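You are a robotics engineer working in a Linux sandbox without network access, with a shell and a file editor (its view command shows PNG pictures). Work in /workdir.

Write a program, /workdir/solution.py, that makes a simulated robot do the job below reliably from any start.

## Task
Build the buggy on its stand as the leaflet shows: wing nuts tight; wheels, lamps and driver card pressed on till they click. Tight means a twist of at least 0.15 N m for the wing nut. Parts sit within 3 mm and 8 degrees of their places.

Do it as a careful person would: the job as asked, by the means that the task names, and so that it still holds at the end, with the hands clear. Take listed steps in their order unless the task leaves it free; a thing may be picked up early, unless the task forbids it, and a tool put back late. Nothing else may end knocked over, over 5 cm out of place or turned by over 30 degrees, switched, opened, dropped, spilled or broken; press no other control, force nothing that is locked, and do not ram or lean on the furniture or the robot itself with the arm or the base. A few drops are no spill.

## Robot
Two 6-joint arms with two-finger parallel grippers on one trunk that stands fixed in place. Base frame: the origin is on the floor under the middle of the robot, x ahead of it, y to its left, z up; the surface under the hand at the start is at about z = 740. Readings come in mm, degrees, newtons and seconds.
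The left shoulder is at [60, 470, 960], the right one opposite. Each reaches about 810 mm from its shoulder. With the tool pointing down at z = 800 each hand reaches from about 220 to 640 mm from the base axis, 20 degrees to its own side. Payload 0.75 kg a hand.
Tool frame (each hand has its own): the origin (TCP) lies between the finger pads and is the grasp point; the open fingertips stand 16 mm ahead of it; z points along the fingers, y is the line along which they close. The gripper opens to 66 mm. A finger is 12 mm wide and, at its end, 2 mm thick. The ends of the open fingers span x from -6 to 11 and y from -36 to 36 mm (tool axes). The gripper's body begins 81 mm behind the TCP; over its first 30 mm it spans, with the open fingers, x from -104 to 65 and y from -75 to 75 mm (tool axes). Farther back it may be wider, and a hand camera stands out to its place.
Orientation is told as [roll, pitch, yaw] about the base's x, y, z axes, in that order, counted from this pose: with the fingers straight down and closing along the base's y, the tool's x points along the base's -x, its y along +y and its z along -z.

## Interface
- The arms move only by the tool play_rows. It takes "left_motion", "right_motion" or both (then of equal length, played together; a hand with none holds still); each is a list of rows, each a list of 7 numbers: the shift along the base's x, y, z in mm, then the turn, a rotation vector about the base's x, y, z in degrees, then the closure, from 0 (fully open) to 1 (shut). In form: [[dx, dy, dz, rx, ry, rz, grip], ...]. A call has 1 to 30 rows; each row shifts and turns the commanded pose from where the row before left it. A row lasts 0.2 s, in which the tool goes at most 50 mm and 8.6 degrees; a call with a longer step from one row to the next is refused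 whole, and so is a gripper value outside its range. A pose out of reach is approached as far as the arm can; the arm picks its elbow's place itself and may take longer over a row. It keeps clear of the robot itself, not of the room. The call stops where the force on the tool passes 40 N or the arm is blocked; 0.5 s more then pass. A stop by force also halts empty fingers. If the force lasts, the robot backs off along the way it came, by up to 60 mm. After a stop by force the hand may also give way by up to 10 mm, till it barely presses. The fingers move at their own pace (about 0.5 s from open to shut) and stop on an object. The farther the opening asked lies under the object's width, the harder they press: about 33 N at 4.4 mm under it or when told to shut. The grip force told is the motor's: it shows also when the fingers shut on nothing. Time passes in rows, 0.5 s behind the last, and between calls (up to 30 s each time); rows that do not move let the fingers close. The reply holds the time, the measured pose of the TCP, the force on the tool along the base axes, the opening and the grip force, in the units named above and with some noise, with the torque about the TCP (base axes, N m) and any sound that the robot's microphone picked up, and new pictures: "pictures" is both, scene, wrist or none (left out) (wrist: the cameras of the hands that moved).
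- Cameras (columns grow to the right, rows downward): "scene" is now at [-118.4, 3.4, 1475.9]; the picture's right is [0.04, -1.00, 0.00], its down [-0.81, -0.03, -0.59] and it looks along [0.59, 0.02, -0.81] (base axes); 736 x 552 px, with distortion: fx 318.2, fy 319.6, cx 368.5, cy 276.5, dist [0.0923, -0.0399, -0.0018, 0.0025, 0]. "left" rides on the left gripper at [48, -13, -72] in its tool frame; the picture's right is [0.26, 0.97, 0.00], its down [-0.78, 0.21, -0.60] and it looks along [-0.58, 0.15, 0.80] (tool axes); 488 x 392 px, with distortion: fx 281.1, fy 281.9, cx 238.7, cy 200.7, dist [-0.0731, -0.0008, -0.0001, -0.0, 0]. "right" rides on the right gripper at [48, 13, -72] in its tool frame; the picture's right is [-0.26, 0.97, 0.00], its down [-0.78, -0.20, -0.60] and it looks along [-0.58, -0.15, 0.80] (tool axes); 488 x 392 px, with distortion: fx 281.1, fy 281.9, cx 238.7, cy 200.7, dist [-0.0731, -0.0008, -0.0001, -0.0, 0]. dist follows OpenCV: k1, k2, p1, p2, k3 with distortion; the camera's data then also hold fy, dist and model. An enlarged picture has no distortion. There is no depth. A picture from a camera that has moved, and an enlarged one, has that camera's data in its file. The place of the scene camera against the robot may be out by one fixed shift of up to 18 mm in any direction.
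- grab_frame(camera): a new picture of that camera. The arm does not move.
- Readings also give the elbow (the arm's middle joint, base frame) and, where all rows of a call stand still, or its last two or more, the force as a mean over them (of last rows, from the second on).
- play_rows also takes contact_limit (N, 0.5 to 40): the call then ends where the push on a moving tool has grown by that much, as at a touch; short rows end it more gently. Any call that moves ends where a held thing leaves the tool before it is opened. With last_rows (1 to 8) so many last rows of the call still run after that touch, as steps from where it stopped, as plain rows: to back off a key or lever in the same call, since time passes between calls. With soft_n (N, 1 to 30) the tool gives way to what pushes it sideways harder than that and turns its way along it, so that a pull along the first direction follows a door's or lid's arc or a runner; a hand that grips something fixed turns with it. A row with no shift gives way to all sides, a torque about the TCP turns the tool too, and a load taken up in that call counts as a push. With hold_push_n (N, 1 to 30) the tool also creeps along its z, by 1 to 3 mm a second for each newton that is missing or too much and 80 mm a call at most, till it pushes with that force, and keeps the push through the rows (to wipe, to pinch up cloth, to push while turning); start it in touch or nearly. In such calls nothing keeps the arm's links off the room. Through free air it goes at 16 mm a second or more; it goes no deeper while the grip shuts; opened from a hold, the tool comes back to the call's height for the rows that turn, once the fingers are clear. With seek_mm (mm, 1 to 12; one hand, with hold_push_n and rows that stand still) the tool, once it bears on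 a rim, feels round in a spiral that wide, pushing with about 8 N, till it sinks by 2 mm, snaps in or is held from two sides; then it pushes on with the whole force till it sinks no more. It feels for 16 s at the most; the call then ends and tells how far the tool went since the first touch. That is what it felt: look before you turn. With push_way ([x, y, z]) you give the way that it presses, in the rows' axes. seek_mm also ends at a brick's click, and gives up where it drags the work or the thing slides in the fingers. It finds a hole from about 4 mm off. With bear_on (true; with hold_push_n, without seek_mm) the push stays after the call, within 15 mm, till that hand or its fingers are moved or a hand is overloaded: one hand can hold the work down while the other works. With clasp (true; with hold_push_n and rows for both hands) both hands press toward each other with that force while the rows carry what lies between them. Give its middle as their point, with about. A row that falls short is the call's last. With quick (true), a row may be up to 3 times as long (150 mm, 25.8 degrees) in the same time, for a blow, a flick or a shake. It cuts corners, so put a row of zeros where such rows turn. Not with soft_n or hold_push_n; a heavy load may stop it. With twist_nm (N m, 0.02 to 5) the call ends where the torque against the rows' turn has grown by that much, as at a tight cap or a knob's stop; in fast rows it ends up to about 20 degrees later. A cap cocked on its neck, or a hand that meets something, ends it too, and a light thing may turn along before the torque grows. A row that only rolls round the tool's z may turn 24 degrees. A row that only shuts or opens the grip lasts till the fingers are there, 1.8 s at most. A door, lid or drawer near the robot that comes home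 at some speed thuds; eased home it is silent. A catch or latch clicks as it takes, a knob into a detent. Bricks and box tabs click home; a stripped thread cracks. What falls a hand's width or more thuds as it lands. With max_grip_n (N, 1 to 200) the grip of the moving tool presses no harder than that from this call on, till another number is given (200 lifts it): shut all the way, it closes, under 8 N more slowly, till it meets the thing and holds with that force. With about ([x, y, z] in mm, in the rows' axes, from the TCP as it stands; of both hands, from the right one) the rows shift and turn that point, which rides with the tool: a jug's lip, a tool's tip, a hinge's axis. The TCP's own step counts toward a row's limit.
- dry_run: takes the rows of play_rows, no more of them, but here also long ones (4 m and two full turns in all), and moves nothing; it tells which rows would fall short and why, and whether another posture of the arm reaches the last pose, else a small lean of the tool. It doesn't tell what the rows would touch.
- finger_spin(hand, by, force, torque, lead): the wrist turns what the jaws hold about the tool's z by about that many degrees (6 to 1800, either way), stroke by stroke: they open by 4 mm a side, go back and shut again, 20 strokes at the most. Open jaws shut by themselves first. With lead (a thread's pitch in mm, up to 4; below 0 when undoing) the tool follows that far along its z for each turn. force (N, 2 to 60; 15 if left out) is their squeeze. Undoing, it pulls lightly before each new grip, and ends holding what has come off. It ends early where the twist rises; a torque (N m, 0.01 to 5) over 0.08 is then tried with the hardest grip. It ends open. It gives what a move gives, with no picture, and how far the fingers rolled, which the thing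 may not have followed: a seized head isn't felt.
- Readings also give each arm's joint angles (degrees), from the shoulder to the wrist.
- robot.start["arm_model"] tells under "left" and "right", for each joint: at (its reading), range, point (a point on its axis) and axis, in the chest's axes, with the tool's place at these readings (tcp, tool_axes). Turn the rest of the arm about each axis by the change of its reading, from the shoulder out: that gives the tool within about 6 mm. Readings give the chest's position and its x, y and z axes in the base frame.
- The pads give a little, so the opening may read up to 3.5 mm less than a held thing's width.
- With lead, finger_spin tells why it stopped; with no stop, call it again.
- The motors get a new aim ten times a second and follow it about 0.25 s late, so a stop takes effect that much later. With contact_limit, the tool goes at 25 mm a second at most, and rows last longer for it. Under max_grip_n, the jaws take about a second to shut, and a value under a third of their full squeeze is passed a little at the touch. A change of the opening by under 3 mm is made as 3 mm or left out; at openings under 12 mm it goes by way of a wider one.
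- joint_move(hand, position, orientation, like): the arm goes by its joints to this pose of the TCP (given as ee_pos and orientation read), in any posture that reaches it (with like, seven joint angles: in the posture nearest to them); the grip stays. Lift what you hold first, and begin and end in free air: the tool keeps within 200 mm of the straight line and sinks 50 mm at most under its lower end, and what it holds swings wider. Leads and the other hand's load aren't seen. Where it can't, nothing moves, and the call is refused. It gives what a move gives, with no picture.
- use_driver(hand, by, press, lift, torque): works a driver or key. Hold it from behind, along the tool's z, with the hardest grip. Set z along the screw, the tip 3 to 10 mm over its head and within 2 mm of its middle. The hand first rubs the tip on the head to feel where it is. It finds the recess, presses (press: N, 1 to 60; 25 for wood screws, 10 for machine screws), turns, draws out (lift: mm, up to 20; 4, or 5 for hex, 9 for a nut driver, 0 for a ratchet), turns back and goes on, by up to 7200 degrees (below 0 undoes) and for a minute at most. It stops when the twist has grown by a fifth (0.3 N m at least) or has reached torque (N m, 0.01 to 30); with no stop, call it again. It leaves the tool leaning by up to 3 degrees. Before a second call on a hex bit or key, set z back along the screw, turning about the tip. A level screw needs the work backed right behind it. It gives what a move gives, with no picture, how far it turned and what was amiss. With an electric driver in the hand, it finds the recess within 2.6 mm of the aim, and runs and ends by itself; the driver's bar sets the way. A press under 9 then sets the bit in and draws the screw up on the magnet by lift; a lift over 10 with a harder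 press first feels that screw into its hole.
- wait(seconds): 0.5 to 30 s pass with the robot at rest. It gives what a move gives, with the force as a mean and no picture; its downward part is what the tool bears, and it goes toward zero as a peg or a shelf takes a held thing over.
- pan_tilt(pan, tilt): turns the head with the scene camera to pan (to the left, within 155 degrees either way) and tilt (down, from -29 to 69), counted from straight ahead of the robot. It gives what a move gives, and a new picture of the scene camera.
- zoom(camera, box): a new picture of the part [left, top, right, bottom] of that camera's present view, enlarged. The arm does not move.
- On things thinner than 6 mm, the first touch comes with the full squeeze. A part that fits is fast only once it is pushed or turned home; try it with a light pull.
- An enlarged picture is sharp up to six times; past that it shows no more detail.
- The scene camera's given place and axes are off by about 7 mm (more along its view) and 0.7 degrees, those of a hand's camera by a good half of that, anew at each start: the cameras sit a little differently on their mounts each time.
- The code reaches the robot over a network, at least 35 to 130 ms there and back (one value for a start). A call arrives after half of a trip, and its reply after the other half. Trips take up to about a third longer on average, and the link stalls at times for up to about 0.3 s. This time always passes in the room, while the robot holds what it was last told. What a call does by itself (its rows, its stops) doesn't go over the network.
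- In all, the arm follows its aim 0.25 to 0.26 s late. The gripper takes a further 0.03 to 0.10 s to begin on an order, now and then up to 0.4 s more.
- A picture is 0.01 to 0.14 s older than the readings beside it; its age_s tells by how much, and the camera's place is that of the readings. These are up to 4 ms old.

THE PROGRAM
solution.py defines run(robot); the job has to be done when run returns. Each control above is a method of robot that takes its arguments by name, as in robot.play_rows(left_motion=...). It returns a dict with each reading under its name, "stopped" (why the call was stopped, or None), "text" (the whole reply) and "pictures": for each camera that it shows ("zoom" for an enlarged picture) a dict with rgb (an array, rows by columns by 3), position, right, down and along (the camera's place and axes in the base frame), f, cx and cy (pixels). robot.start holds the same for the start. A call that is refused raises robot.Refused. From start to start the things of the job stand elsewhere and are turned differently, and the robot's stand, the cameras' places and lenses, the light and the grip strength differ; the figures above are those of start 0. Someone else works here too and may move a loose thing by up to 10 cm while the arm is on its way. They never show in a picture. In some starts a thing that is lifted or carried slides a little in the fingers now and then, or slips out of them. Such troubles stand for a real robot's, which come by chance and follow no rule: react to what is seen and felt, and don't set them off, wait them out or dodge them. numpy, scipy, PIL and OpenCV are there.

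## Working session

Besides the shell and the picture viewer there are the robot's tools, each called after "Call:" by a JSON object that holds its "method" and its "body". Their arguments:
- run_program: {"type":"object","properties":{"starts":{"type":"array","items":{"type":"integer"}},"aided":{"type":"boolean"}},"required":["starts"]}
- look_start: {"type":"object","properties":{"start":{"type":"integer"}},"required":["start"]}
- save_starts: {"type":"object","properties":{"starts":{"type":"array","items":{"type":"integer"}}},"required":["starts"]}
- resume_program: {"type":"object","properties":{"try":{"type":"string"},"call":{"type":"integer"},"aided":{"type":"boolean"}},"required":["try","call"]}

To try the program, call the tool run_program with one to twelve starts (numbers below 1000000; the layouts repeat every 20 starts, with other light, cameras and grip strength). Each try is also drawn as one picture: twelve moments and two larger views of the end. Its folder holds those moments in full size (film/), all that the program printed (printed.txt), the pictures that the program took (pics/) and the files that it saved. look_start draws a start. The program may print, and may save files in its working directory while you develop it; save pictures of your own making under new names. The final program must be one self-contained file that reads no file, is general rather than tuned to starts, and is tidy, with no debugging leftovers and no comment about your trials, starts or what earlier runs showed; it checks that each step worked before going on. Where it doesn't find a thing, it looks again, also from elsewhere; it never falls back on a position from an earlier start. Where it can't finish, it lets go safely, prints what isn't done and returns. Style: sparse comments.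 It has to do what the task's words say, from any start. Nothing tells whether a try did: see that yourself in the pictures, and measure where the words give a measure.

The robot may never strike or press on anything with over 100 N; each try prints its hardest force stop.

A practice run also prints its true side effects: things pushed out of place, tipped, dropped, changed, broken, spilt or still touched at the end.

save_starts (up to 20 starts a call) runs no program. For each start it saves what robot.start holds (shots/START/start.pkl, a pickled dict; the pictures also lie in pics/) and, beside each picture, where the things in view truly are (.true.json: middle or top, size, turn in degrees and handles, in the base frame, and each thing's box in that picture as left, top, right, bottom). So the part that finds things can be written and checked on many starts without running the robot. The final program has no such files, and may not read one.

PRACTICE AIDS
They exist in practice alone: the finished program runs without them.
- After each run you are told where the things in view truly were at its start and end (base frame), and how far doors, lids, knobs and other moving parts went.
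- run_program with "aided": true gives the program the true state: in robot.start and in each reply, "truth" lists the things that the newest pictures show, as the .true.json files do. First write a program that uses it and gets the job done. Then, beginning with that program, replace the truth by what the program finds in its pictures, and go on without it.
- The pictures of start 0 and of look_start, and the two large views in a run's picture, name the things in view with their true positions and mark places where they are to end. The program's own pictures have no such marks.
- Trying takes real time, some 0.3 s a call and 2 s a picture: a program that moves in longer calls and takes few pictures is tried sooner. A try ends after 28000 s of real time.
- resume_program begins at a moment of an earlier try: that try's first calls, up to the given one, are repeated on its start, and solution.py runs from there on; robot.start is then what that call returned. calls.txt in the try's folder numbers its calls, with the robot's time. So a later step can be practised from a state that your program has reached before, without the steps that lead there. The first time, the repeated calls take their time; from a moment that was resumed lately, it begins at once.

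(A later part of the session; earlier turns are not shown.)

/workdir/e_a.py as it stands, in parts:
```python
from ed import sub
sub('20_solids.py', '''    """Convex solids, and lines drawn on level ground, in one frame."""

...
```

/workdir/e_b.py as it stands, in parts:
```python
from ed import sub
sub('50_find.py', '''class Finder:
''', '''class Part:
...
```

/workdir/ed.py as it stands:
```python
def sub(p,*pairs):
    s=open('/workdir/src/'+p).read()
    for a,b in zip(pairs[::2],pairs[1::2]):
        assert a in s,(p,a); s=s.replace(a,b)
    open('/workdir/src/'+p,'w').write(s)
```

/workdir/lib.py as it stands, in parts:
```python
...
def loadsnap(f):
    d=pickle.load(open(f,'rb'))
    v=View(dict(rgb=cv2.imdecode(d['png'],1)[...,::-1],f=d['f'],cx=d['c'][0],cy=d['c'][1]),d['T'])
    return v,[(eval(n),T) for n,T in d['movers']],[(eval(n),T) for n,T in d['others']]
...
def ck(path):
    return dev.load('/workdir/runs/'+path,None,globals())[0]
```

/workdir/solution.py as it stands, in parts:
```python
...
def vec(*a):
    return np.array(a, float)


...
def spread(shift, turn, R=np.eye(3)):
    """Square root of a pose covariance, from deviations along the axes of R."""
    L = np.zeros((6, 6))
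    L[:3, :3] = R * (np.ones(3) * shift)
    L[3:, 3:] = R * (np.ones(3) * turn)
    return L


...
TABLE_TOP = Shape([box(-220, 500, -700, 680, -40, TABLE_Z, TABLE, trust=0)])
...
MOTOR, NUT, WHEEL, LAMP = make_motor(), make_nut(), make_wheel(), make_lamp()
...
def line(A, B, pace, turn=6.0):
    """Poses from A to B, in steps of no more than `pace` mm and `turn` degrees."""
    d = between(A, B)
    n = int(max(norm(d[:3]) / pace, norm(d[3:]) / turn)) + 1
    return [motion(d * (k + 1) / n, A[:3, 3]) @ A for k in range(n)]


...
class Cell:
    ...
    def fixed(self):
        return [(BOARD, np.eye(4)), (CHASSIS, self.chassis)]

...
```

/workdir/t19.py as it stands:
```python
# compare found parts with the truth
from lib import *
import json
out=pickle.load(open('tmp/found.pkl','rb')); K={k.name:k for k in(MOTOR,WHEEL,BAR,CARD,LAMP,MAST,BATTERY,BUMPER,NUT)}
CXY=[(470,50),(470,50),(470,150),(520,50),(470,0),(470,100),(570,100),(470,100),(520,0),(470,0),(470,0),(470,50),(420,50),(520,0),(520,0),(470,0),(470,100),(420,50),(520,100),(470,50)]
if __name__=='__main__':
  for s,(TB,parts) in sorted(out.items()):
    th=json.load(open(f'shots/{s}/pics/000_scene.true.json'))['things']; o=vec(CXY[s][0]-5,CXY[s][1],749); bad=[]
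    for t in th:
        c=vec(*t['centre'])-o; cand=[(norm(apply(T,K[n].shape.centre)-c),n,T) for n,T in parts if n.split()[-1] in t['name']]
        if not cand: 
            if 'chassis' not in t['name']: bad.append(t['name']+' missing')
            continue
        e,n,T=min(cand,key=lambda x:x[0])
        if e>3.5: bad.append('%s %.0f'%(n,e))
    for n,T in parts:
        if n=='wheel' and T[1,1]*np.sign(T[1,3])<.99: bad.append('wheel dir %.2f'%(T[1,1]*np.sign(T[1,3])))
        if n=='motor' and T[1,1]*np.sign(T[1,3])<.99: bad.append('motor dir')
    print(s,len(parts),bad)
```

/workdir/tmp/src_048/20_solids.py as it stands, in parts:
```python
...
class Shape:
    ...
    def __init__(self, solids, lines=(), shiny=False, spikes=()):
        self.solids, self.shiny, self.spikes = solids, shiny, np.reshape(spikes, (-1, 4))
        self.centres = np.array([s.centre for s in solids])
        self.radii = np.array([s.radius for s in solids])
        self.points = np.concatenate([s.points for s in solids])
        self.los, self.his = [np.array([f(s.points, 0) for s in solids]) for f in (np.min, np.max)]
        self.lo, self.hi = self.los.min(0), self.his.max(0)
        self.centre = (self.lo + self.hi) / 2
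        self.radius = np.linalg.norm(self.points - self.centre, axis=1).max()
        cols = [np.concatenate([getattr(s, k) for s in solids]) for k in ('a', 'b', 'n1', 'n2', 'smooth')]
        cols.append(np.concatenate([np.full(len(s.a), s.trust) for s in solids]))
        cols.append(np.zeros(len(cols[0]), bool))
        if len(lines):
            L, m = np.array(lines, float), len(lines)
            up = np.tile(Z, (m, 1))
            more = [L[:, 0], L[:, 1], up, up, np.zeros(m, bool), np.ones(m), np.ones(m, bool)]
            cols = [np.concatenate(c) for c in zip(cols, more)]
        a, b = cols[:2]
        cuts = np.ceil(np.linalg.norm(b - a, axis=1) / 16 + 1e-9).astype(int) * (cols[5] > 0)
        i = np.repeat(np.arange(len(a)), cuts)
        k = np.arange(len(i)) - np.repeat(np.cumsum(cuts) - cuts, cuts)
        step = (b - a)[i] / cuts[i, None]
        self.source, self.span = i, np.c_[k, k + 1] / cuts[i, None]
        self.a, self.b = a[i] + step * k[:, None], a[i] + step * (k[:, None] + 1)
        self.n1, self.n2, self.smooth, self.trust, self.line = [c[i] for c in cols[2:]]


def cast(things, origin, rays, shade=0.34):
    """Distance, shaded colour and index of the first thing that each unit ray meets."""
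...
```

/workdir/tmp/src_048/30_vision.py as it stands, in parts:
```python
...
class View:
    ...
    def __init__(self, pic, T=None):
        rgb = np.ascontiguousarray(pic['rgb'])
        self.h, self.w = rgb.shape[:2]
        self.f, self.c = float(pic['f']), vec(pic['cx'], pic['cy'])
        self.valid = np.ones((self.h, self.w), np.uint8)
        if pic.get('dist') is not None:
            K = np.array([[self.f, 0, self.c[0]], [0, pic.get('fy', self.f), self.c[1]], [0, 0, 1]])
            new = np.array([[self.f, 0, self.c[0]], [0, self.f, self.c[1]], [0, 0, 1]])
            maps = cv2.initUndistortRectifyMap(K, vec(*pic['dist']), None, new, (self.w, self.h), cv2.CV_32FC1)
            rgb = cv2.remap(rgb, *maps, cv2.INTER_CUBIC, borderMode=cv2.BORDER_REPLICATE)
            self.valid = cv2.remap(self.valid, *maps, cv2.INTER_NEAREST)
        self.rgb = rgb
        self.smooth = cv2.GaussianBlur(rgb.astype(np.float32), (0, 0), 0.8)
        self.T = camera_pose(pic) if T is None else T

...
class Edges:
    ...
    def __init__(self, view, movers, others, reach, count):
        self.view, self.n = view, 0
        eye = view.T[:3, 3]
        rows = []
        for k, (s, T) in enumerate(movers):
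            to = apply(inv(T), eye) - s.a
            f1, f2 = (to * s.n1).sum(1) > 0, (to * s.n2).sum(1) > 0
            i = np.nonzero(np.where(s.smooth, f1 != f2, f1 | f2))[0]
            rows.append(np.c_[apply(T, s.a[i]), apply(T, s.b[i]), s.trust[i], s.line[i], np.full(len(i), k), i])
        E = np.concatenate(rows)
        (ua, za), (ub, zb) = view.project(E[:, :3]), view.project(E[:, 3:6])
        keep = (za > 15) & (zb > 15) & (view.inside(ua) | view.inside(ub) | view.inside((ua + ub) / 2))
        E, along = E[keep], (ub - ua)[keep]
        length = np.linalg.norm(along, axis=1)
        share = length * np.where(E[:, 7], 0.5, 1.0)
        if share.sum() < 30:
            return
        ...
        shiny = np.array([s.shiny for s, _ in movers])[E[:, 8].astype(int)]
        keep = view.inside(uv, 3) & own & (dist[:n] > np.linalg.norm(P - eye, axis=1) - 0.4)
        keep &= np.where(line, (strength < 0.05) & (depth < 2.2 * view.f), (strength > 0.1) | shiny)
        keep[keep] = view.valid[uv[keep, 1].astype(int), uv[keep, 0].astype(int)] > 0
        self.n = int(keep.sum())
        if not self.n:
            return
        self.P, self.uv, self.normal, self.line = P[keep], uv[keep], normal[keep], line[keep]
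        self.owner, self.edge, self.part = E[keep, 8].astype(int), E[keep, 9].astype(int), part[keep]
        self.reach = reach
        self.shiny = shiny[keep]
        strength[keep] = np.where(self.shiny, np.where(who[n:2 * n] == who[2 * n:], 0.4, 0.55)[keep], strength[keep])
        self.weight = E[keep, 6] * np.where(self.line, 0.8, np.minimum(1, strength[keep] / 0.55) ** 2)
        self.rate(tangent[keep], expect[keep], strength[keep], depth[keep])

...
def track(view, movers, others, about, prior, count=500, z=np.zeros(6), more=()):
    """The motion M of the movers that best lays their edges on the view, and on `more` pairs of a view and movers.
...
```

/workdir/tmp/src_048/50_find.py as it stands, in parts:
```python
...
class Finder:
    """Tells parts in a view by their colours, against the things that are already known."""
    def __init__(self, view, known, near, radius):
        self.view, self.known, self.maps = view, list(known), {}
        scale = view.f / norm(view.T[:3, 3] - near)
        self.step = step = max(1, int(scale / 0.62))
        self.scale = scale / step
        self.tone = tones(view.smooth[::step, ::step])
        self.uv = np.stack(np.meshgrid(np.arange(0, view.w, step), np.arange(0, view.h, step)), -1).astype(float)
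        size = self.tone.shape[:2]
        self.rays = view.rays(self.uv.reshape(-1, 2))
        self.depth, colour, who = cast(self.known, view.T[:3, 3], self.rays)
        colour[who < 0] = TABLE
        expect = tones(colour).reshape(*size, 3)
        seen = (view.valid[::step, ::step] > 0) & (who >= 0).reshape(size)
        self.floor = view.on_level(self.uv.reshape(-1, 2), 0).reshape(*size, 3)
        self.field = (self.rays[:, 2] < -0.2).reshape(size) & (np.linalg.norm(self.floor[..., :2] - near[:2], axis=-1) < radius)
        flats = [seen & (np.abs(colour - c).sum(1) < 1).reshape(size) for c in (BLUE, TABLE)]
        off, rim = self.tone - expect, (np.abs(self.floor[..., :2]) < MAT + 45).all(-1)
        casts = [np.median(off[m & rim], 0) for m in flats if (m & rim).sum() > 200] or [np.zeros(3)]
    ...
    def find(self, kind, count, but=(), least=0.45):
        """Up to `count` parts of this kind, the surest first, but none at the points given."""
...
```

```bash
cd /workdir; cat > e2.py <<'E'
from ed import sub
sub('20_solids.py',"        self.source, self.span = i, np.c_[k, k + 1] / cuts[i, None]\n","")
sub('30_vision.py',"        self.rgb = rgb\n","        self.rgb = rgb  #dev\n",
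"        self.owner, self.edge, self.part = E[keep, 8].astype(int), E[keep, 9].astype(int), part[keep]\n        self.reach = reach\n        self.shiny = shiny[keep]\n",
"        self.reach, self.shiny = reach, shiny[keep]\n",
"s.line[i], np.full(len(i), k), i])","s.line[i], np.full(len(i), k)])")
sub('50_find.py',"self.depth, colour, who = cast(self.known, view.T[:3, 3], self.rays)","_, colour, who = cast(self.known, view.T[:3, 3], self.rays)")
E
PYTHONPATH=. python e2.py; cat > t96.py <<'E'
from lib import *
import glob
for f in sorted(glob.glob('/workdir/runs/046_start55/dbg/*'))[::40]:
    v,m,o=loadsnap(f)
    if m:
        fit=track(v,m,o,m[0][1][:3,3],spread(1,1),300); print(f[-16:],round(fit.quality,2),round(fit.points))
cell=ck('046_start55/'+sorted(os.path.basename(p) for p in glob.glob('/workdir/runs/046_start55/ck_*'))[0])
v,m,o=loadsnap(sorted(glob.glob('/workdir/runs/046_start55/dbg/*survey*'))[0])
F=Finder(v,cell.fixed()+[(TABLE_TOP,np.eye(4))],vec(0,0,0),750); print([round(p.sure,2) for p in F.find(MOTOR,4)])
E
./r t96.py; python build.py final; rm -rf tmp/src_048; cp -r src tmp/src_048; cp solution.py tmp/final_048.py; grep -nE "#" solution.py | grep -v "# ------" | cut -c1-170; grep -n "print(" solution.py
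```

```text
/0008_survey.pkl 0.72 240
/0180_placed.pkl 0.54 147
bg/0364_part.pkl 0.77 111
dbg/0565_ins.pkl 0.56 205
bg/0775_held.pkl 0.75 99
dbg/0920_ins.pkl 0.54 60
[0.76, 0.75, 0.75, 0.74]
built {} 2686
205:# Brightness counts for less than hue, so that shadows make weak edges.
316:            # Bare metal may look bright or dark.
400:            # Errors of neighbouring points are alike, so many points count as few.
411:# Lengths are in mm. The world frame is the board's: origin on the middle of the mat, x away from the robot.
609:STIFFNESS = vec(1.38, 4.6, 4.0, 1.36, 0.645, 0.55)  # N m for a degree
787:    # What its very rim overlaps is taken to stand beside it.
927:                    # Only the board's edge can prop a plank up.
993:# What stands round the board: the leaflet, the cloth and the wall; and the robot's own trunk, in the base frame.
998:# The share of the usual margins that is still asked for once a part is in the hand.
1169:            # The longer the search, the less is hoped of what has not been checked.
1235:    # Offsets of the joints, shift and tilt of the tool, sag, shift of the shoulder.
1332:        # The arm's own solution for a pose is a little off in its turn.
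1545:        # Aims in the middle of their bands keep the big joints still.
1620:                # The first picture may be older than the arm's last move.
1662:        # A pop is a part that comes unclicked.
1669:                    # Any stop makes both arms aim at where they are.
1749:            # A part that the head does not see well may still lie where a hand saw it.
1856:        # A part's size in the picture tells its distance poorly.
1925:            # The part is there, but hidden from a hand that comes this way.
1999:# A part that seems to stand out of its seat by less than this is home.
2208:        # A part that has gone in, or has left the fingers here, is looked for in its seat.
2328:                # An elbow that is nearly straight follows its aim badly.
2383:        # The turns that it has made tell its height better than one picture does.
2397:            # Moves that were blocked tell nothing of the joints.
2438:        # Fingers that rub on the bar feel more twist than the nut gets.
2649:            print('trouble:', trouble)
2686:    print('not done: ' + ', '.join(seat.name for seat in todo) if todo else 'the buggy is built')
```

Call:
{"method": "run_program", "body": {"starts": [101,109,112,113]}}

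```text
start 101: the program crashed; ended at 59 s after 36 calls; force stops 0; side effects: none; picture: runs/048_start101/film.png
truly, at the start (base frame, mm): yellow drive motor middle [405.0, 282.0, 760.0], turned 0.0 degrees; yellow drive motor middle [534.0, 282.0, 760.0], turned -180.0 degrees; yellow drive motor middle [406.0, -182.0, 760.0], turned 0.0 degrees; yellow drive motor middle [535.0, -182.0, 760.0], turned -180.0 degrees; teal clamp bar middle [457.0, 390.0, 760.0], turned -90.0 degrees; teal clamp bar middle [509.0, 390.0, 760.0], turned -90.0 degrees; grey bumper middle [587.0, 430.0, 755.0], turned 60.0 degrees; block battery middle [523.0, -239.0, 773.0], turned -138.0 degrees; flag mast middle [580.0, -303.0, 801.0], turned -90.0 degrees; red wheel middle [363.0, 184.0, 775.0], turned 0.0 degrees; red wheel middle [453.0, 184.0, 775.0], turned -180.0 degrees; red wheel middle [364.0, -84.0, 775.0], turned 0.0 degrees; red wheel middle [454.0, -84.0, 775.0], turned -180.0 degrees; wing nut middle [417.0, 364.0, 755.0], turned 101.0 degrees; amber lamp middle [296.0, -242.0, 756.0], turned 127.0 degrees; wing nut middle [476.0, 305.0, 755.0], turned 109.0 degrees
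truly, at the end (base frame, mm): yellow drive motor middle [405.0, 282.0, 760.0], turned 0.0 degrees; yellow drive motor middle [534.0, 282.0, 760.0], turned -180.0 degrees; yellow drive motor middle [406.0, -182.0, 760.0], turned 0.0 degrees; yellow drive motor middle [535.0, -182.0, 760.0], turned -180.0 degrees; teal clamp bar middle [457.0, 390.0, 760.0], turned -90.0 degrees; teal clamp bar middle [509.0, 390.0, 760.0], turned -90.0 degrees; grey bumper middle [587.0, 430.0, 755.0], turned 60.0 degrees; flag mast middle [580.0, -303.0, 801.0], turned -90.0 degrees; red wheel middle [363.0, 184.0, 775.0], turned 0.0 degrees; red wheel middle [453.0, 184.0, 775.0], turned -180.0 degrees; red wheel middle [364.0, -84.0, 775.0], turned 0.0 degrees; red wheel middle [454.0, -84.0, 775.0], turned -180.0 degrees; wing nut middle [417.0, 364.0, 755.0], turned 101.0 degrees; amber lamp middle [296.0, -242.0, 756.0], turned 127.0 degrees; wing nut middle [476.0, 305.0, 755.0], turned 109.0 degrees; amber lamp middle [280.0, -198.0, 747.0], turned 171.0 degrees
Traceback (most recent call last):
  File "solution.py", line 2680, in run
    persist(cell, lambda: begin(cell), 3)
    ~~~~~~~^^^^^^^^^^^^^^^^^^^^^^^^^^^^^^
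  File "solution.py", line 2646, in persist
    step()
    ~~~~^^
  File "solution.py", line 2680, in <lambda>
    persist(cell, lambda: begin(cell), 3)
                          ~~~~~^^^^^^
  File "solution.py", line 2660, in begin
    cell.sweep()
    ~~~~~~~~~~^^
  File "solution.py", line 1770, in sweep
    self.parts += [part] * follow_part(self, arm, view, part, 1, 3)
                  ~~~~~~~^~~~~~~~~~~~~~~~~~~~~~~~~~~~~~~~~~~~~~~~~~
TypeError: can't multiply sequence by non-int of type 'numpy.bool'

start 109: the program ran to its end; ended at 1491 s after 951 calls; force stops 0; side effects: none; picture: runs/048_start109/film.png
truly, at the start (base frame, mm): yellow drive motor middle [405.0, 232.0, 760.0], turned 0.0 degrees; yellow drive motor middle [535.0, 232.0, 760.0], turned 180.0 degrees; yellow drive motor middle [405.0, -232.0, 760.0], turned 0.0 degrees; yellow drive motor middle [535.0, -232.0, 760.0], turned -180.0 degrees; teal clamp bar middle [457.0, 340.0, 760.0], turned -90.0 degrees; teal clamp bar middle [509.0, 340.0, 760.0], turned -90.0 degrees; grey bumper middle [600.0, 404.0, 755.0], turned 14.0 degrees; block battery middle [396.0, -314.0, 773.0], turned -5.0 degrees; flag mast middle [580.0, -353.0, 801.0], turned -90.0 degrees; red wheel middle [363.0, 134.0, 775.0], turned 0.0 degrees; red wheel middle [453.0, 134.0, 775.0], turned -180.0 degrees; red wheel middle [363.0, -134.0, 775.0], turned 0.0 degrees; red wheel middle [453.0, -134.0, 775.0], turned 180.0 degrees; wing nut middle [402.0, 397.0, 755.0], turned -17.0 degrees; amber lamp middle [613.0, -380.0, 756.0], turned -115.0 degrees; wing nut middle [399.0, 350.0, 755.0], turned -139.0 degrees
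truly, at the end (base frame, mm): yellow drive motor middle [436.0, 55.0, 781.0], turned 2.0 degrees; yellow drive motor middle [519.0, 58.0, 781.0], turned -178.0 degrees; yellow drive motor middle [438.0, -23.0, 781.0], turned 2.0 degrees; yellow drive motor middle [521.0, -21.0, 781.0], turned -178.0 degrees; teal clamp bar middle [424.0, 15.0, 795.0], turned -89.0 degrees; teal clamp bar middle [533.0, 20.0, 795.0], turned -91.0 degrees; grey bumper middle [575.0, 426.0, 755.0], turned 17.0 degrees; block battery middle [411.0, -302.0, 773.0], turned -1.0 degrees; flag mast middle [592.0, -330.0, 801.0], turned -87.0 degrees; red wheel middle [415.0, 71.0, 781.0], turned 2.0 degrees; red wheel middle [539.0, 75.0, 781.0], turned -178.0 degrees; red wheel middle [328.0, -53.0, 758.0], turned -48.0 degrees; red wheel middle [542.0, -37.0, 781.0], turned -178.0 degrees; wing nut middle [423.0, 15.0, 806.0], turned -137.0 degrees; amber lamp middle [634.0, -355.0, 756.0], turned -111.0 degrees; wing nut middle [533.0, 19.0, 806.0], turned -89.0 degrees
trouble: the front right wheel is not in its seat
trouble: there is no way to take the wheel
trouble: no wheel is to be had
trouble: no wheel is to be had
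trouble: no wheel is to be had
trouble: no wheel is to be had
trouble: no wheel is to be had
trouble: no wheel is to be had
not done: front right wheel, bumper, left lamp, right lamp, driver card, battery, flag mast

start 112: the program ran to its end; ended at 1348 s after 895 calls; force stops 0; side effects: none; picture: runs/048_start112/film.png
truly, at the start (base frame, mm): yellow drive motor middle [355.0, 282.0, 760.0], turned 0.0 degrees; yellow drive motor middle [484.0, 282.0, 760.0], turned -180.0 degrees; yellow drive motor middle [356.0, -182.0, 760.0], turned 0.0 degrees; yellow drive motor middle [485.0, -182.0, 760.0], turned -180.0 degrees; teal clamp bar middle [407.0, 390.0, 760.0], turned -90.0 degrees; teal clamp bar middle [459.0, 390.0, 760.0], turned -90.0 degrees; grey bumper middle [479.0, 467.0, 755.0], turned 180.0 degrees; block battery middle [409.0, -246.0, 773.0], turned 46.0 degrees; flag mast middle [530.0, -303.0, 801.0], turned -90.0 degrees; red wheel middle [313.0, 184.0, 775.0], turned 0.0 degrees; red wheel middle [403.0, 184.0, 775.0], turned -180.0 degrees; red wheel middle [314.0, -84.0, 775.0], turned 0.0 degrees; red wheel middle [404.0, -84.0, 775.0], turned -180.0 degrees; wing nut middle [371.0, 399.0, 755.0], turned -50.0 degrees; amber lamp middle [373.0, -368.0, 756.0], turned -81.0 degrees; wing nut middle [307.0, 403.0, 755.0], turned -132.0 degrees
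truly, at the end (base frame, mm): yellow drive motor middle [403.0, 88.0, 781.0], turned -2.0 degrees; yellow drive motor middle [486.0, 85.0, 781.0], turned 178.0 degrees; yellow drive motor middle [400.0, 9.0, 781.0], turned -2.0 degrees; yellow drive motor middle [483.0, 6.0, 781.0], turned 178.0 degrees; teal clamp bar middle [388.0, 48.0, 795.0], turned 87.0 degrees; teal clamp bar middle [498.0, 46.0, 795.0], turned -92.0 degrees; grey bumper middle [349.0, 50.0, 776.0], turned 88.0 degrees; block battery middle [458.0, 46.0, 794.0], turned -93.0 degrees; flag mast middle [547.0, 44.0, 822.0], turned -2.0 degrees; red wheel middle [383.0, 105.0, 781.0], turned -2.0 degrees; red wheel middle [508.0, 101.0, 781.0], turned 178.0 degrees; red wheel middle [379.0, -7.0, 781.0], turned -2.0 degrees; red wheel middle [503.0, -11.0, 781.0], turned 178.0 degrees; wing nut middle [498.0, 45.0, 806.0], turned 84.0 degrees; amber lamp middle [350.0, 80.0, 791.0], turned -158.0 degrees; wing nut middle [388.0, 49.0, 806.0], turned -32.0 degrees
the buggy is built

start 113: the program ran to its end; ended at 1528 s after 1095 calls; force stops 0; side effects: none; picture: runs/048_start113/film.png
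truly, at the start (base frame, mm): yellow drive motor middle [455.0, 232.0, 760.0], turned 0.0 degrees; yellow drive motor middle [584.0, 232.0, 760.0], turned -180.0 degrees; yellow drive motor middle [456.0, -232.0, 760.0], turned 0.0 degrees; yellow drive motor middle [585.0, -232.0, 760.0], turned -180.0 degrees; teal clamp bar middle [507.0, 340.0, 760.0], turned -90.0 degrees; teal clamp bar middle [559.0, 340.0, 760.0], turned -90.0 degrees; grey bumper middle [366.0, 319.0, 755.0], turned 116.0 degrees; block battery middle [508.0, -374.0, 773.0], turned -41.0 degrees; flag mast middle [630.0, -353.0, 801.0], turned -90.0 degrees; red wheel middle [413.0, 134.0, 775.0], turned 0.0 degrees; red wheel middle [503.0, 134.0, 775.0], turned -180.0 degrees; red wheel middle [414.0, -134.0, 775.0], turned 0.0 degrees; red wheel middle [504.0, -134.0, 775.0], turned -180.0 degrees; wing nut middle [445.0, 353.0, 755.0], turned -35.0 degrees; amber lamp middle [696.0, -411.0, 747.0], turned 69.0 degrees; wing nut middle [625.0, 391.0, 755.0], turned -133.0 degrees
truly, at the end (base frame, mm): yellow drive motor middle [493.0, 21.0, 781.0], turned -5.0 degrees; yellow drive motor middle [576.0, 13.0, 781.0], turned 175.0 degrees; yellow drive motor middle [486.0, -58.0, 781.0], turned -5.0 degrees; yellow drive motor middle [568.0, -65.0, 781.0], turned 175.0 degrees; teal clamp bar middle [476.0, -18.0, 795.0], turned -96.0 degrees; teal clamp bar middle [585.0, -27.0, 795.0], turned 83.0 degrees; grey bumper middle [436.0, -14.0, 776.0], turned 85.0 degrees; block battery middle [545.0, -23.0, 794.0], turned 84.0 degrees; flag mast middle [634.0, -32.0, 822.0], turned -5.0 degrees; red wheel middle [474.0, 39.0, 781.0], turned -5.0 degrees; red wheel middle [598.0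, 28.0, 781.0], turned 175.0 degrees; red wheel middle [464.0, -73.0, 781.0], turned -5.0 degrees; red wheel middle [587.0, -84.0, 781.0], turned 175.0 degrees; wing nut middle [585.0, -27.0, 806.0], turned -107.0 degrees; amber lamp middle [434.0, -44.0, 791.0], turned -168.0 degrees; wing nut middle [476.0, -17.0, 806.0], turned -31.0 degrees
the buggy is built
```

```bash
cd /workdir; cat t79.py; tail -130 runs/048_start109/calls.txt | awk '{printf "%s:%s ", $1,$4} END{print ""}'; ls runs/048_start109 runs/048_start109/pics | tail -60 | tr '\n' ' '
```

```text
# t79.py RUN a b [cols]: zoom pictures of the calls a..b
from lib import *
d=glob.glob('/workdir/runs/'+sys.argv[1]+'*')[0]; a,b=int(sys.argv[2]),int(sys.argv[3])
fs=sorted(glob.glob(d+'/pics/*_zoom.png'),key=lambda f:int(os.path.basename(f).split('_')[0]))
ns=[int(l.split()[0]) for l in open(d+'/calls.txt') if l.split()[-1]=='zoom'][-len(fs):]
sel=[(n,f) for n,f in zip(ns,fs) if a<=n<=b]
montage([cv2.resize(cv2.imread(f),(488,392)) for n,f in sel],int(sys.argv[4]) if len(sys.argv)>4 else 4,'/workdir/tmp/a.png',labels=['%d %s'%(n,os.path.basename(f)[:-9]) for n,f in sel]); print(len(sel))
822:zoom 823:play_rows 824:play_rows 825:play_rows 826:zoom 827:play_rows 828:zoom 829:play_rows 830:play_rows 831:play_rows 832:zoom 833:play_rows 834:zoom 835:play_rows 836:zoom 837:play_rows 838:play_rows 839:play_rows 840:play_rows 841:zoom 842:play_rows 843:zoom 844:play_rows 845:play_rows 846:play_rows 847:zoom 848:play_rows 849:play_rows 850:pan_tilt 851:zoom 852:zoom 853:zoom 854:play_rows 855:zoom 856:play_rows 857:zoom 858:play_rows 859:zoom 860:play_rows 861:play_rows 862:play_rows 863:play_rows 864:zoom 865:play_rows 866:zoom 867:play_rows 868:play_rows 869:play_rows 870:zoom 871:play_rows 872:zoom 873:play_rows 874:zoom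 875:play_rows 876:play_rows 877:play_rows 878:play_rows 879:zoom 880:play_rows 881:zoom 882:play_rows 883:play_rows 884:play_rows 885:zoom 886:play_rows 887:play_rows 888:pan_tilt 889:zoom 890:zoom 891:zoom 892:play_rows 893:zoom 894:play_rows 895:zoom 896:play_rows 897:zoom 898:play_rows 899:play_rows 900:play_rows 901:play_rows 902:play_rows 903:play_rows 904:zoom 905:play_rows 906:zoom 907:play_rows 908:play_rows 909:play_rows 910:zoom 911:play_rows 912:zoom 913:play_rows 914:zoom 915:play_rows 916:play_rows 917:play_rows 918:play_rows 919:play_rows 920:play_rows 921:play_rows 922:zoom 923:play_rows 924:zoom 925:play_rows 926:play_rows 927:play_rows 928:zoom 929:play_rows 930:play_rows 931:play_rows 932:zoom 933:play_rows 934:zoom 935:play_rows 936:play_rows 937:play_rows 938:play_rows 939:play_rows 940:play_rows 941:play_rows 942:play_rows 943:play_rows 944:play_rows 945:play_rows 946:pan_tilt 947:zoom 948:zoom 949:zoom 950:play_rows 951:play_rows 
906_zoom.json 906_zoom.png 907_zoom.json 907_zoom.png 909_zoom.json 909_zoom.png 911_zoom.json 911_zoom.png 913_zoom.json 913_zoom.png 918_zoom.json 918_zoom.png 920_zoom.json 920_zoom.png 924_zoom.json 924_zoom.png 926_zoom.json 926_zoom.png 928_zoom.json 928_zoom.png 933_zoom.json 933_zoom.png 935_zoom.json 935_zoom.png 939_zoom.json 939_zoom.png 943_scene.json 943_scene.png 944_zoom.json 944_zoom.png 945_zoom.json 945_zoom.png 946_zoom.json 946_zoom.png 948_zoom.json 948_zoom.png 950_zoom.json 950_zoom.png 952_zoom.json 952_zoom.png 959_zoom.json 959_zoom.png 961_zoom.json 961_zoom.png 965_zoom.json 965_zoom.png 967_zoom.json 967_zoom.png 969_zoom.json 969_zoom.png 977_zoom.json 977_zoom.png 979_zoom.json 979_zoom.png 983_zoom.json 983_zoom.png 988_zoom.json 988_zoom.png 990_zoom.json 990_zoom.png 
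```

View /workdir/runs/048_start109/film.png

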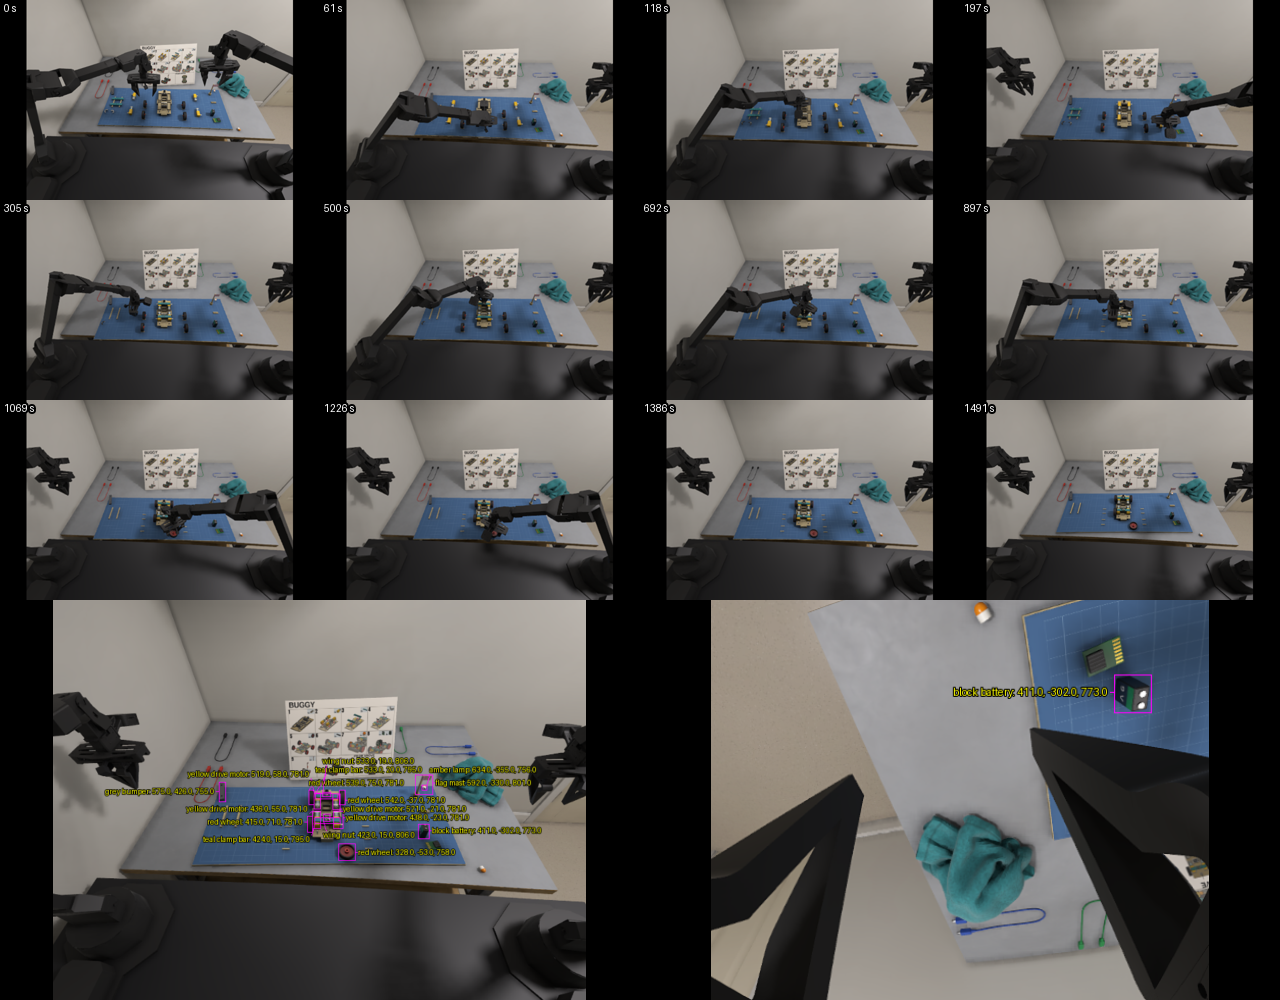

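```bash
cd /workdir; awk '$2>=975 && $2<=1130 {printf "%s:%d:%s ", $1,$2,substr($4,1,4)} END{print ""}' runs/048_start109/calls.txt; ./r t79.py 048_start109 690 790 5
```

```text
677:975:play 678:975:zoom 679:980:play 680:984:play 681:984:zoom 682:989:play 683:990:pan_ 684:990:zoom 685:990:zoom 686:991:zoom 687:1001:play 688:1001:zoom 689:1004:play 690:1004:zoom 691:1014:play 692:1015:pan_ 693:1015:zoom 694:1015:zoom 695:1015:zoom 696:1029:play 697:1029:zoom 698:1038:play 699:1038:zoom 700:1040:play 701:1040:zoom 702:1041:play 703:1042:play 704:1042:play 705:1044:play 706:1046:play 707:1046:zoom 708:1048:play 709:1048:zoom 710:1050:play 711:1051:play 712:1052:play 713:1052:zoom 714:1064:play 715:1064:zoom 716:1066:play 717:1066:zoom 718:1067:play 719:1068:play 720:1070:play 721:1071:play 722:1071:zoom 723:1073:play 724:1073:zoom 725:1075:play 726:1077:play 727:1078:play 728:1078:zoom 729:1085:play 730:1089:play 731:1090:pan_ 732:1090:zoom 733:1090:zoom 734:1090:zoom 735:1104:play 736:1104:zoom 737:1112:play 738:1112:zoom 739:1113:play 740:1113:zoom 741:1115:play 742:1115:play 743:1117:play 744:1118:play 745:1118:zoom 746:1120:play 747:1120:zoom 748:1122:play 749:1123:play 750:1125:play 751:1125:zoom 
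37
```

View /workdir/tmp/a.png

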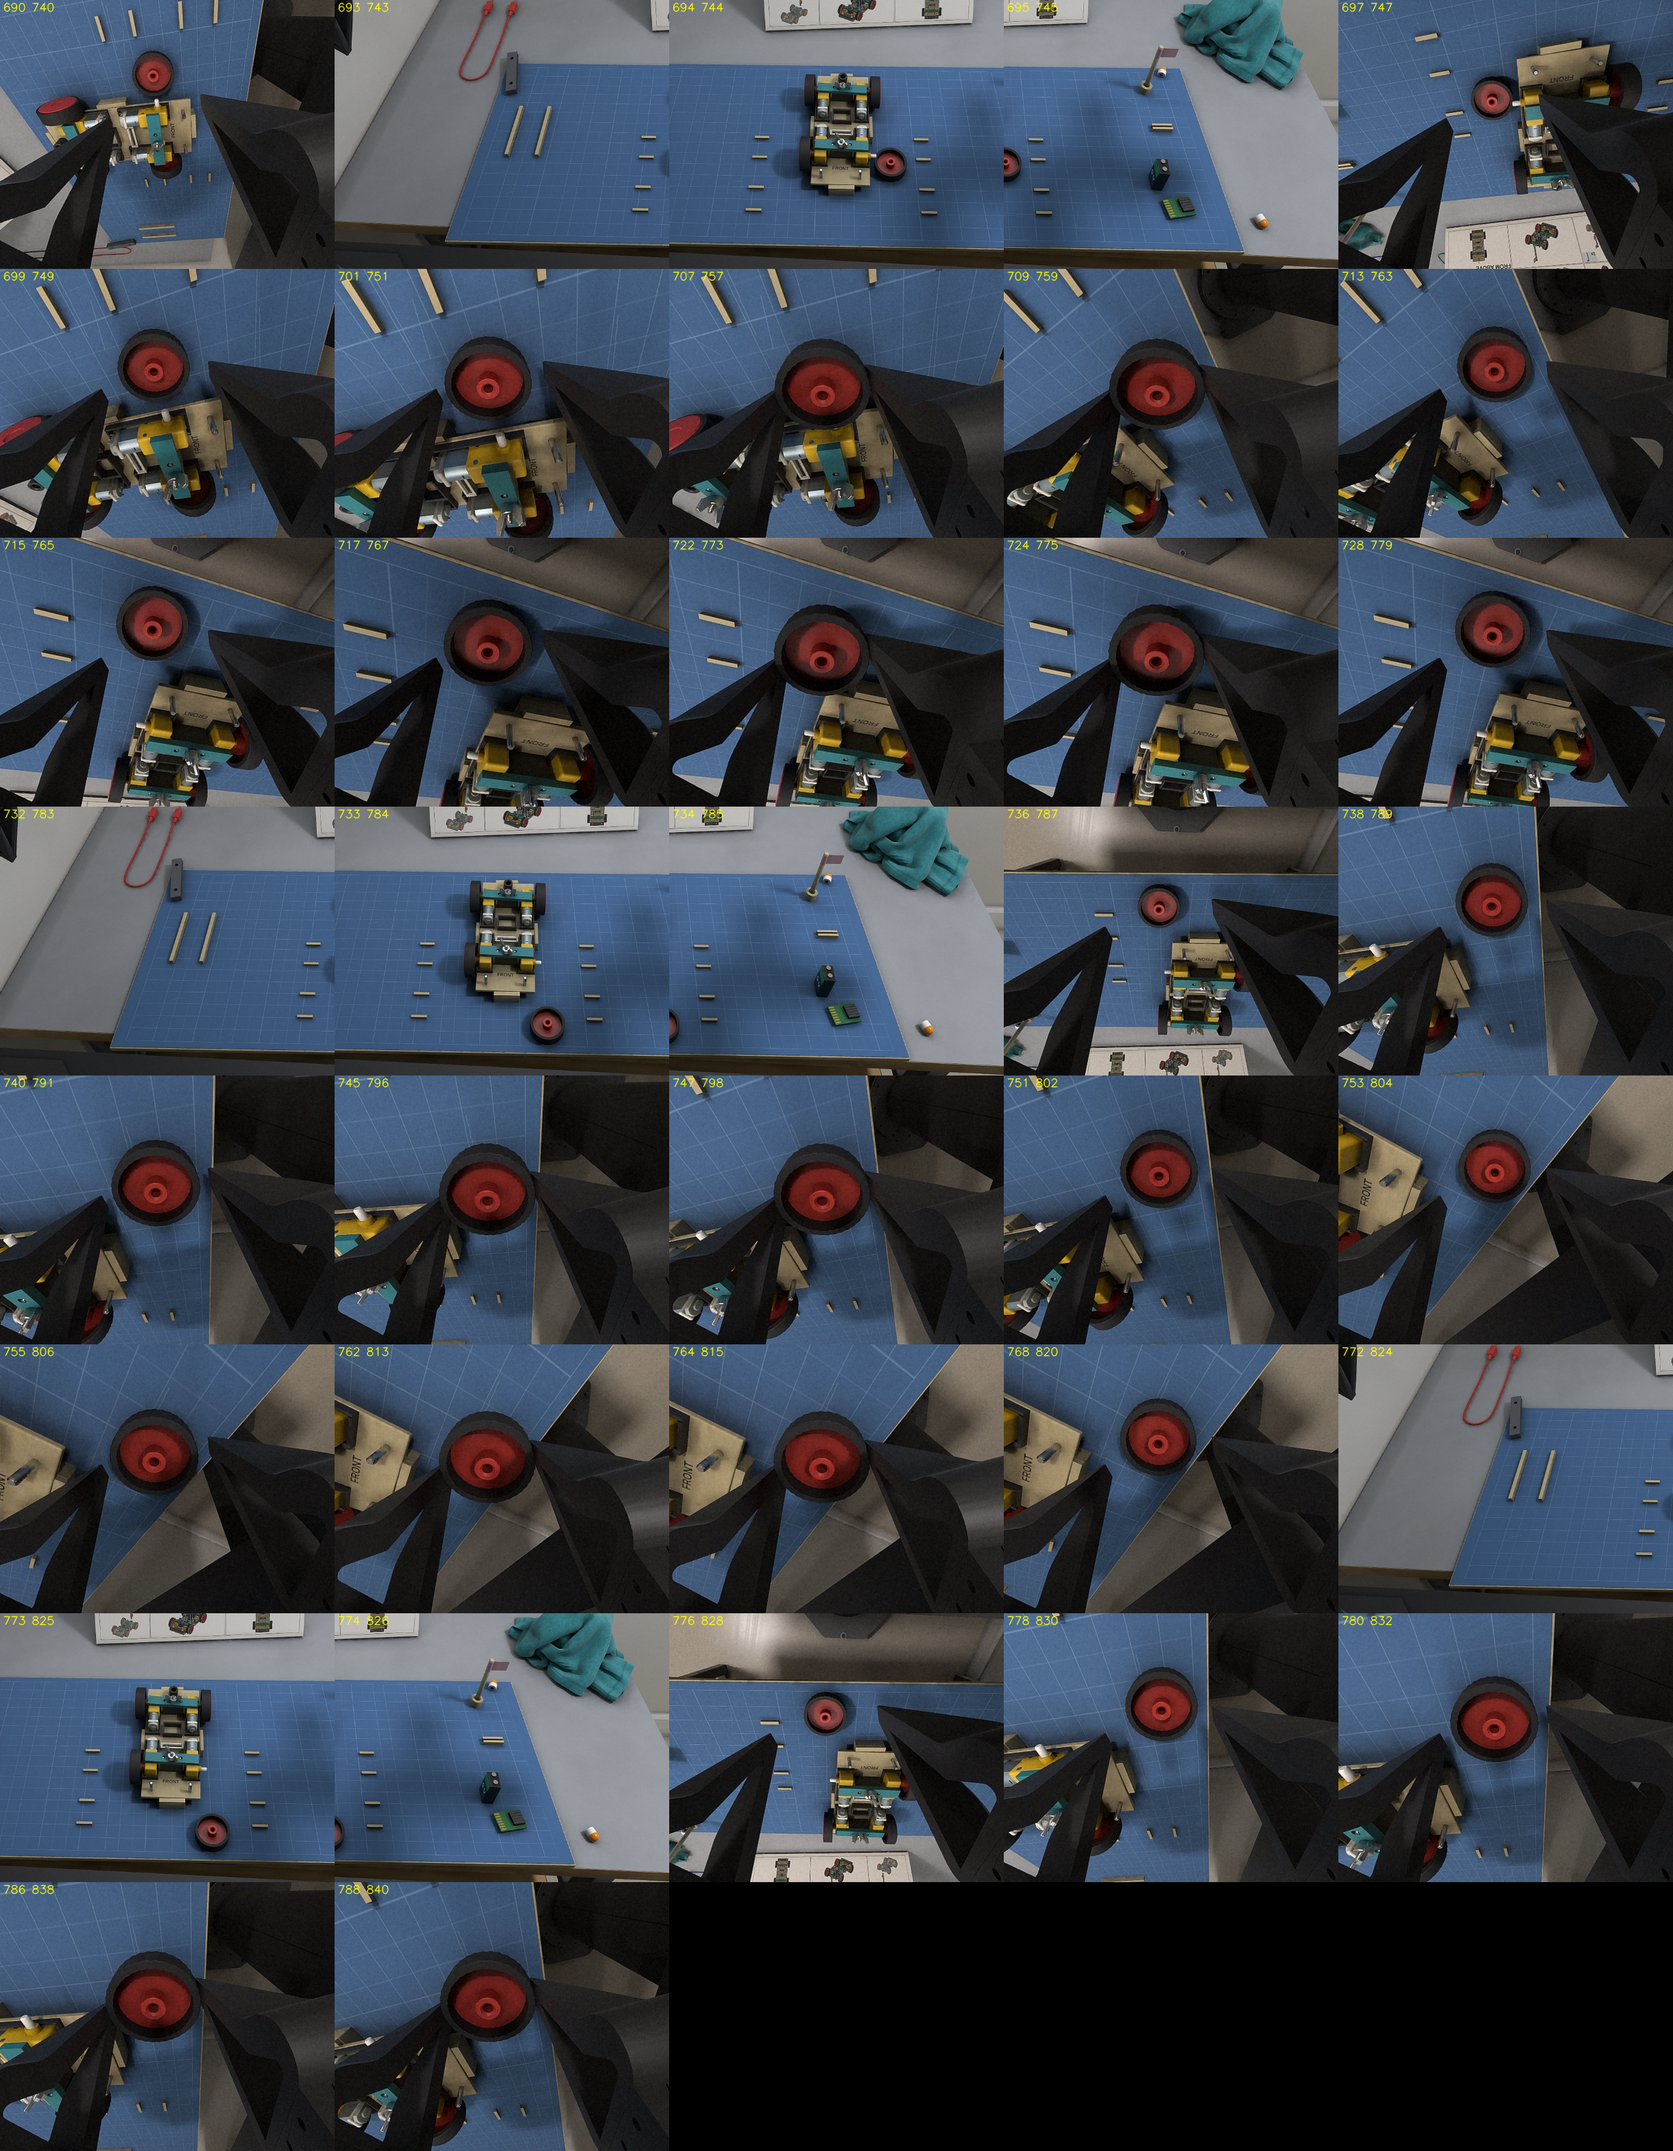

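```bash
cd /workdir; awk '$1>=612 && $1<=692 {printf "%s:%d:%s ", $1,$2,substr($4,1,4)} END{print ""}' runs/048_start109/calls.txt; ./r t79.py 048_start109 618 690 5; cat t23.py; ls -d runs/*_start9 runs/*_start29 runs/*_start49 2>/dev/null
```

```text
612:911:play 613:912:play 614:912:play 615:913:play 616:914:play 617:915:play 618:916:play 619:917:play 620:918:play 621:920:play 622:920:zoom 623:920:zoom 624:925:play 625:929:play 626:929:zoom 627:930:play 628:930:zoom 629:931:play 630:932:play 631:934:play 632:935:play 633:935:zoom 634:937:play 635:937:zoom 636:939:play 637:939:zoom 638:940:play 639:941:play 640:941:zoom 641:942:play 642:942:zoom 643:945:play 644:945:zoom 645:947:play 646:947:zoom 647:948:play 648:949:play 649:950:play 650:950:play 651:951:play 652:952:play 653:953:play 654:953:play 655:954:play 656:955:play 657:956:play 658:956:play 659:957:play 660:958:play 661:959:play 662:959:play 663:960:play 664:961:play 665:962:play 666:962:play 667:963:play 668:964:play 669:965:play 670:966:play 671:967:play 672:968:play 673:970:play 674:970:zoom 675:970:zoom 676:973:play 677:975:play 678:975:zoom 679:980:play 680:984:play 681:984:zoom 682:989:play 683:990:pan_ 684:990:zoom 685:990:zoom 686:991:zoom 687:1001:play 688:1001:zoom 689:1004:play 690:1004:zoom 691:1014:play 692:1015:pan_ 
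20
from lib import *
from t19 import CXY,K
import sys,time
class FA:
    pulls=Arm.pulls
    def __init__(s,name,side,B): s.name,s.side,s.board=name,side,B
out=pickle.load(open('tmp/found.pkl','rb'))
for a in sys.argv[1:]:
    s,*sl=map(int,a.split(':')); sl=vec(*(sl+[0,0])[:2],0)
    B=pose(vec(CXY[s][0]-5,CXY[s][1],749)-sl); arms=[FA('left',1,B),FA('right',-1,B)]
    base=[(BOARD,np.eye(4))]
    parts=[[K[n],settle(K[n],T,base)[0] if n in('bumper','lamp') else T] for n,T in out[s][1]]; done=[]; line=[]; t0=time.time()
    for p in parts:
        if p[0] is WHEEL and p[1][1,1]*p[1][1,3]<0: p[1]=pose(p[1][:3,3],about_z(180)@p[1][:3,:3])
        if (abs(apply(p[1],p[0].shape.centre)[:2])>MAT).any(): p[1]=settle(p[0],shifted(p[1],sl),base)[0]
    for seat in make_seats():
        c=[p for p in parts if p[0] is seat.kind]; goal=ON_STAND@seat.T
        if not c: done.append((seat.kind.shape,goal)); line.append('?'); continue
        p=min(c,key=lambda p:norm(p[1][:3,3]-goal[:3,3])); parts=[x for x in parts if x is not p]
        things=[(BOARD,np.eye(4)),(CHASSIS,ON_STAND),(TABLE_TOP,pose(sl)),(ROOM,pose(sl)),(TRUNK,inv(B))]+done+[(k.shape,T) for k,T in parts]
        goals=[shifted(goal,Z*seat.drop)@pose(R=R) for R in turns(Z,15,180 if seat.kind is NUT else 1)]
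        t=time.time()
        for spare in(1,HELD):
            leg=Planner(seat.kind,arms,things,spare=spare).plan(p[1],goals,seat.way,seat.travel-seat.drop)
            if leg: break
        nm=''.join(w[0] for w in seat.name.split()[:-1])+seat.name.split()[-1][:3]
        if leg is None: line.append(nm+':NONE')
        else:
            info,places,G=leg.info; e=info[-1][2]; T=places[int(e[0])]@G[int(e[2])%len(G)]; sk=int(info[0][2][4])
            if leg.cost>6 or spare<1: line.append('%s:%s%.0f/%.0f°'%(nm,''.join(i[0] for i in info[::2]),leg.cost,angle(T[:3,2],-Z))+('s%.1f'%-(T[2,:3]@unit(TIP-LENS)) if -(T[2,:3]@unit(TIP-LENS))<.55 else '')+('p%.1f'%-(leg.take.T[2,:3]@unit(TIP-LENS)) if -(leg.take.T[2,:3]@unit(TIP-LENS))<.4 else '')+('[%.0fs]'%(time.time()-t) if time.time()-t>5 else '')+('!'*(spare<1))+(str(Planner.SKEWS[sk]) if sk else ''))
        done.append((seat.kind.shape,goal))
    print(a,B[:2,3].astype(int),'%.0fs'%(time.time()-t0),' '.join(line),flush=True)
runs/004_start9
runs/018_start9
runs/019_start9
runs/033_start9
runs/034_start9
runs/035_start29
```

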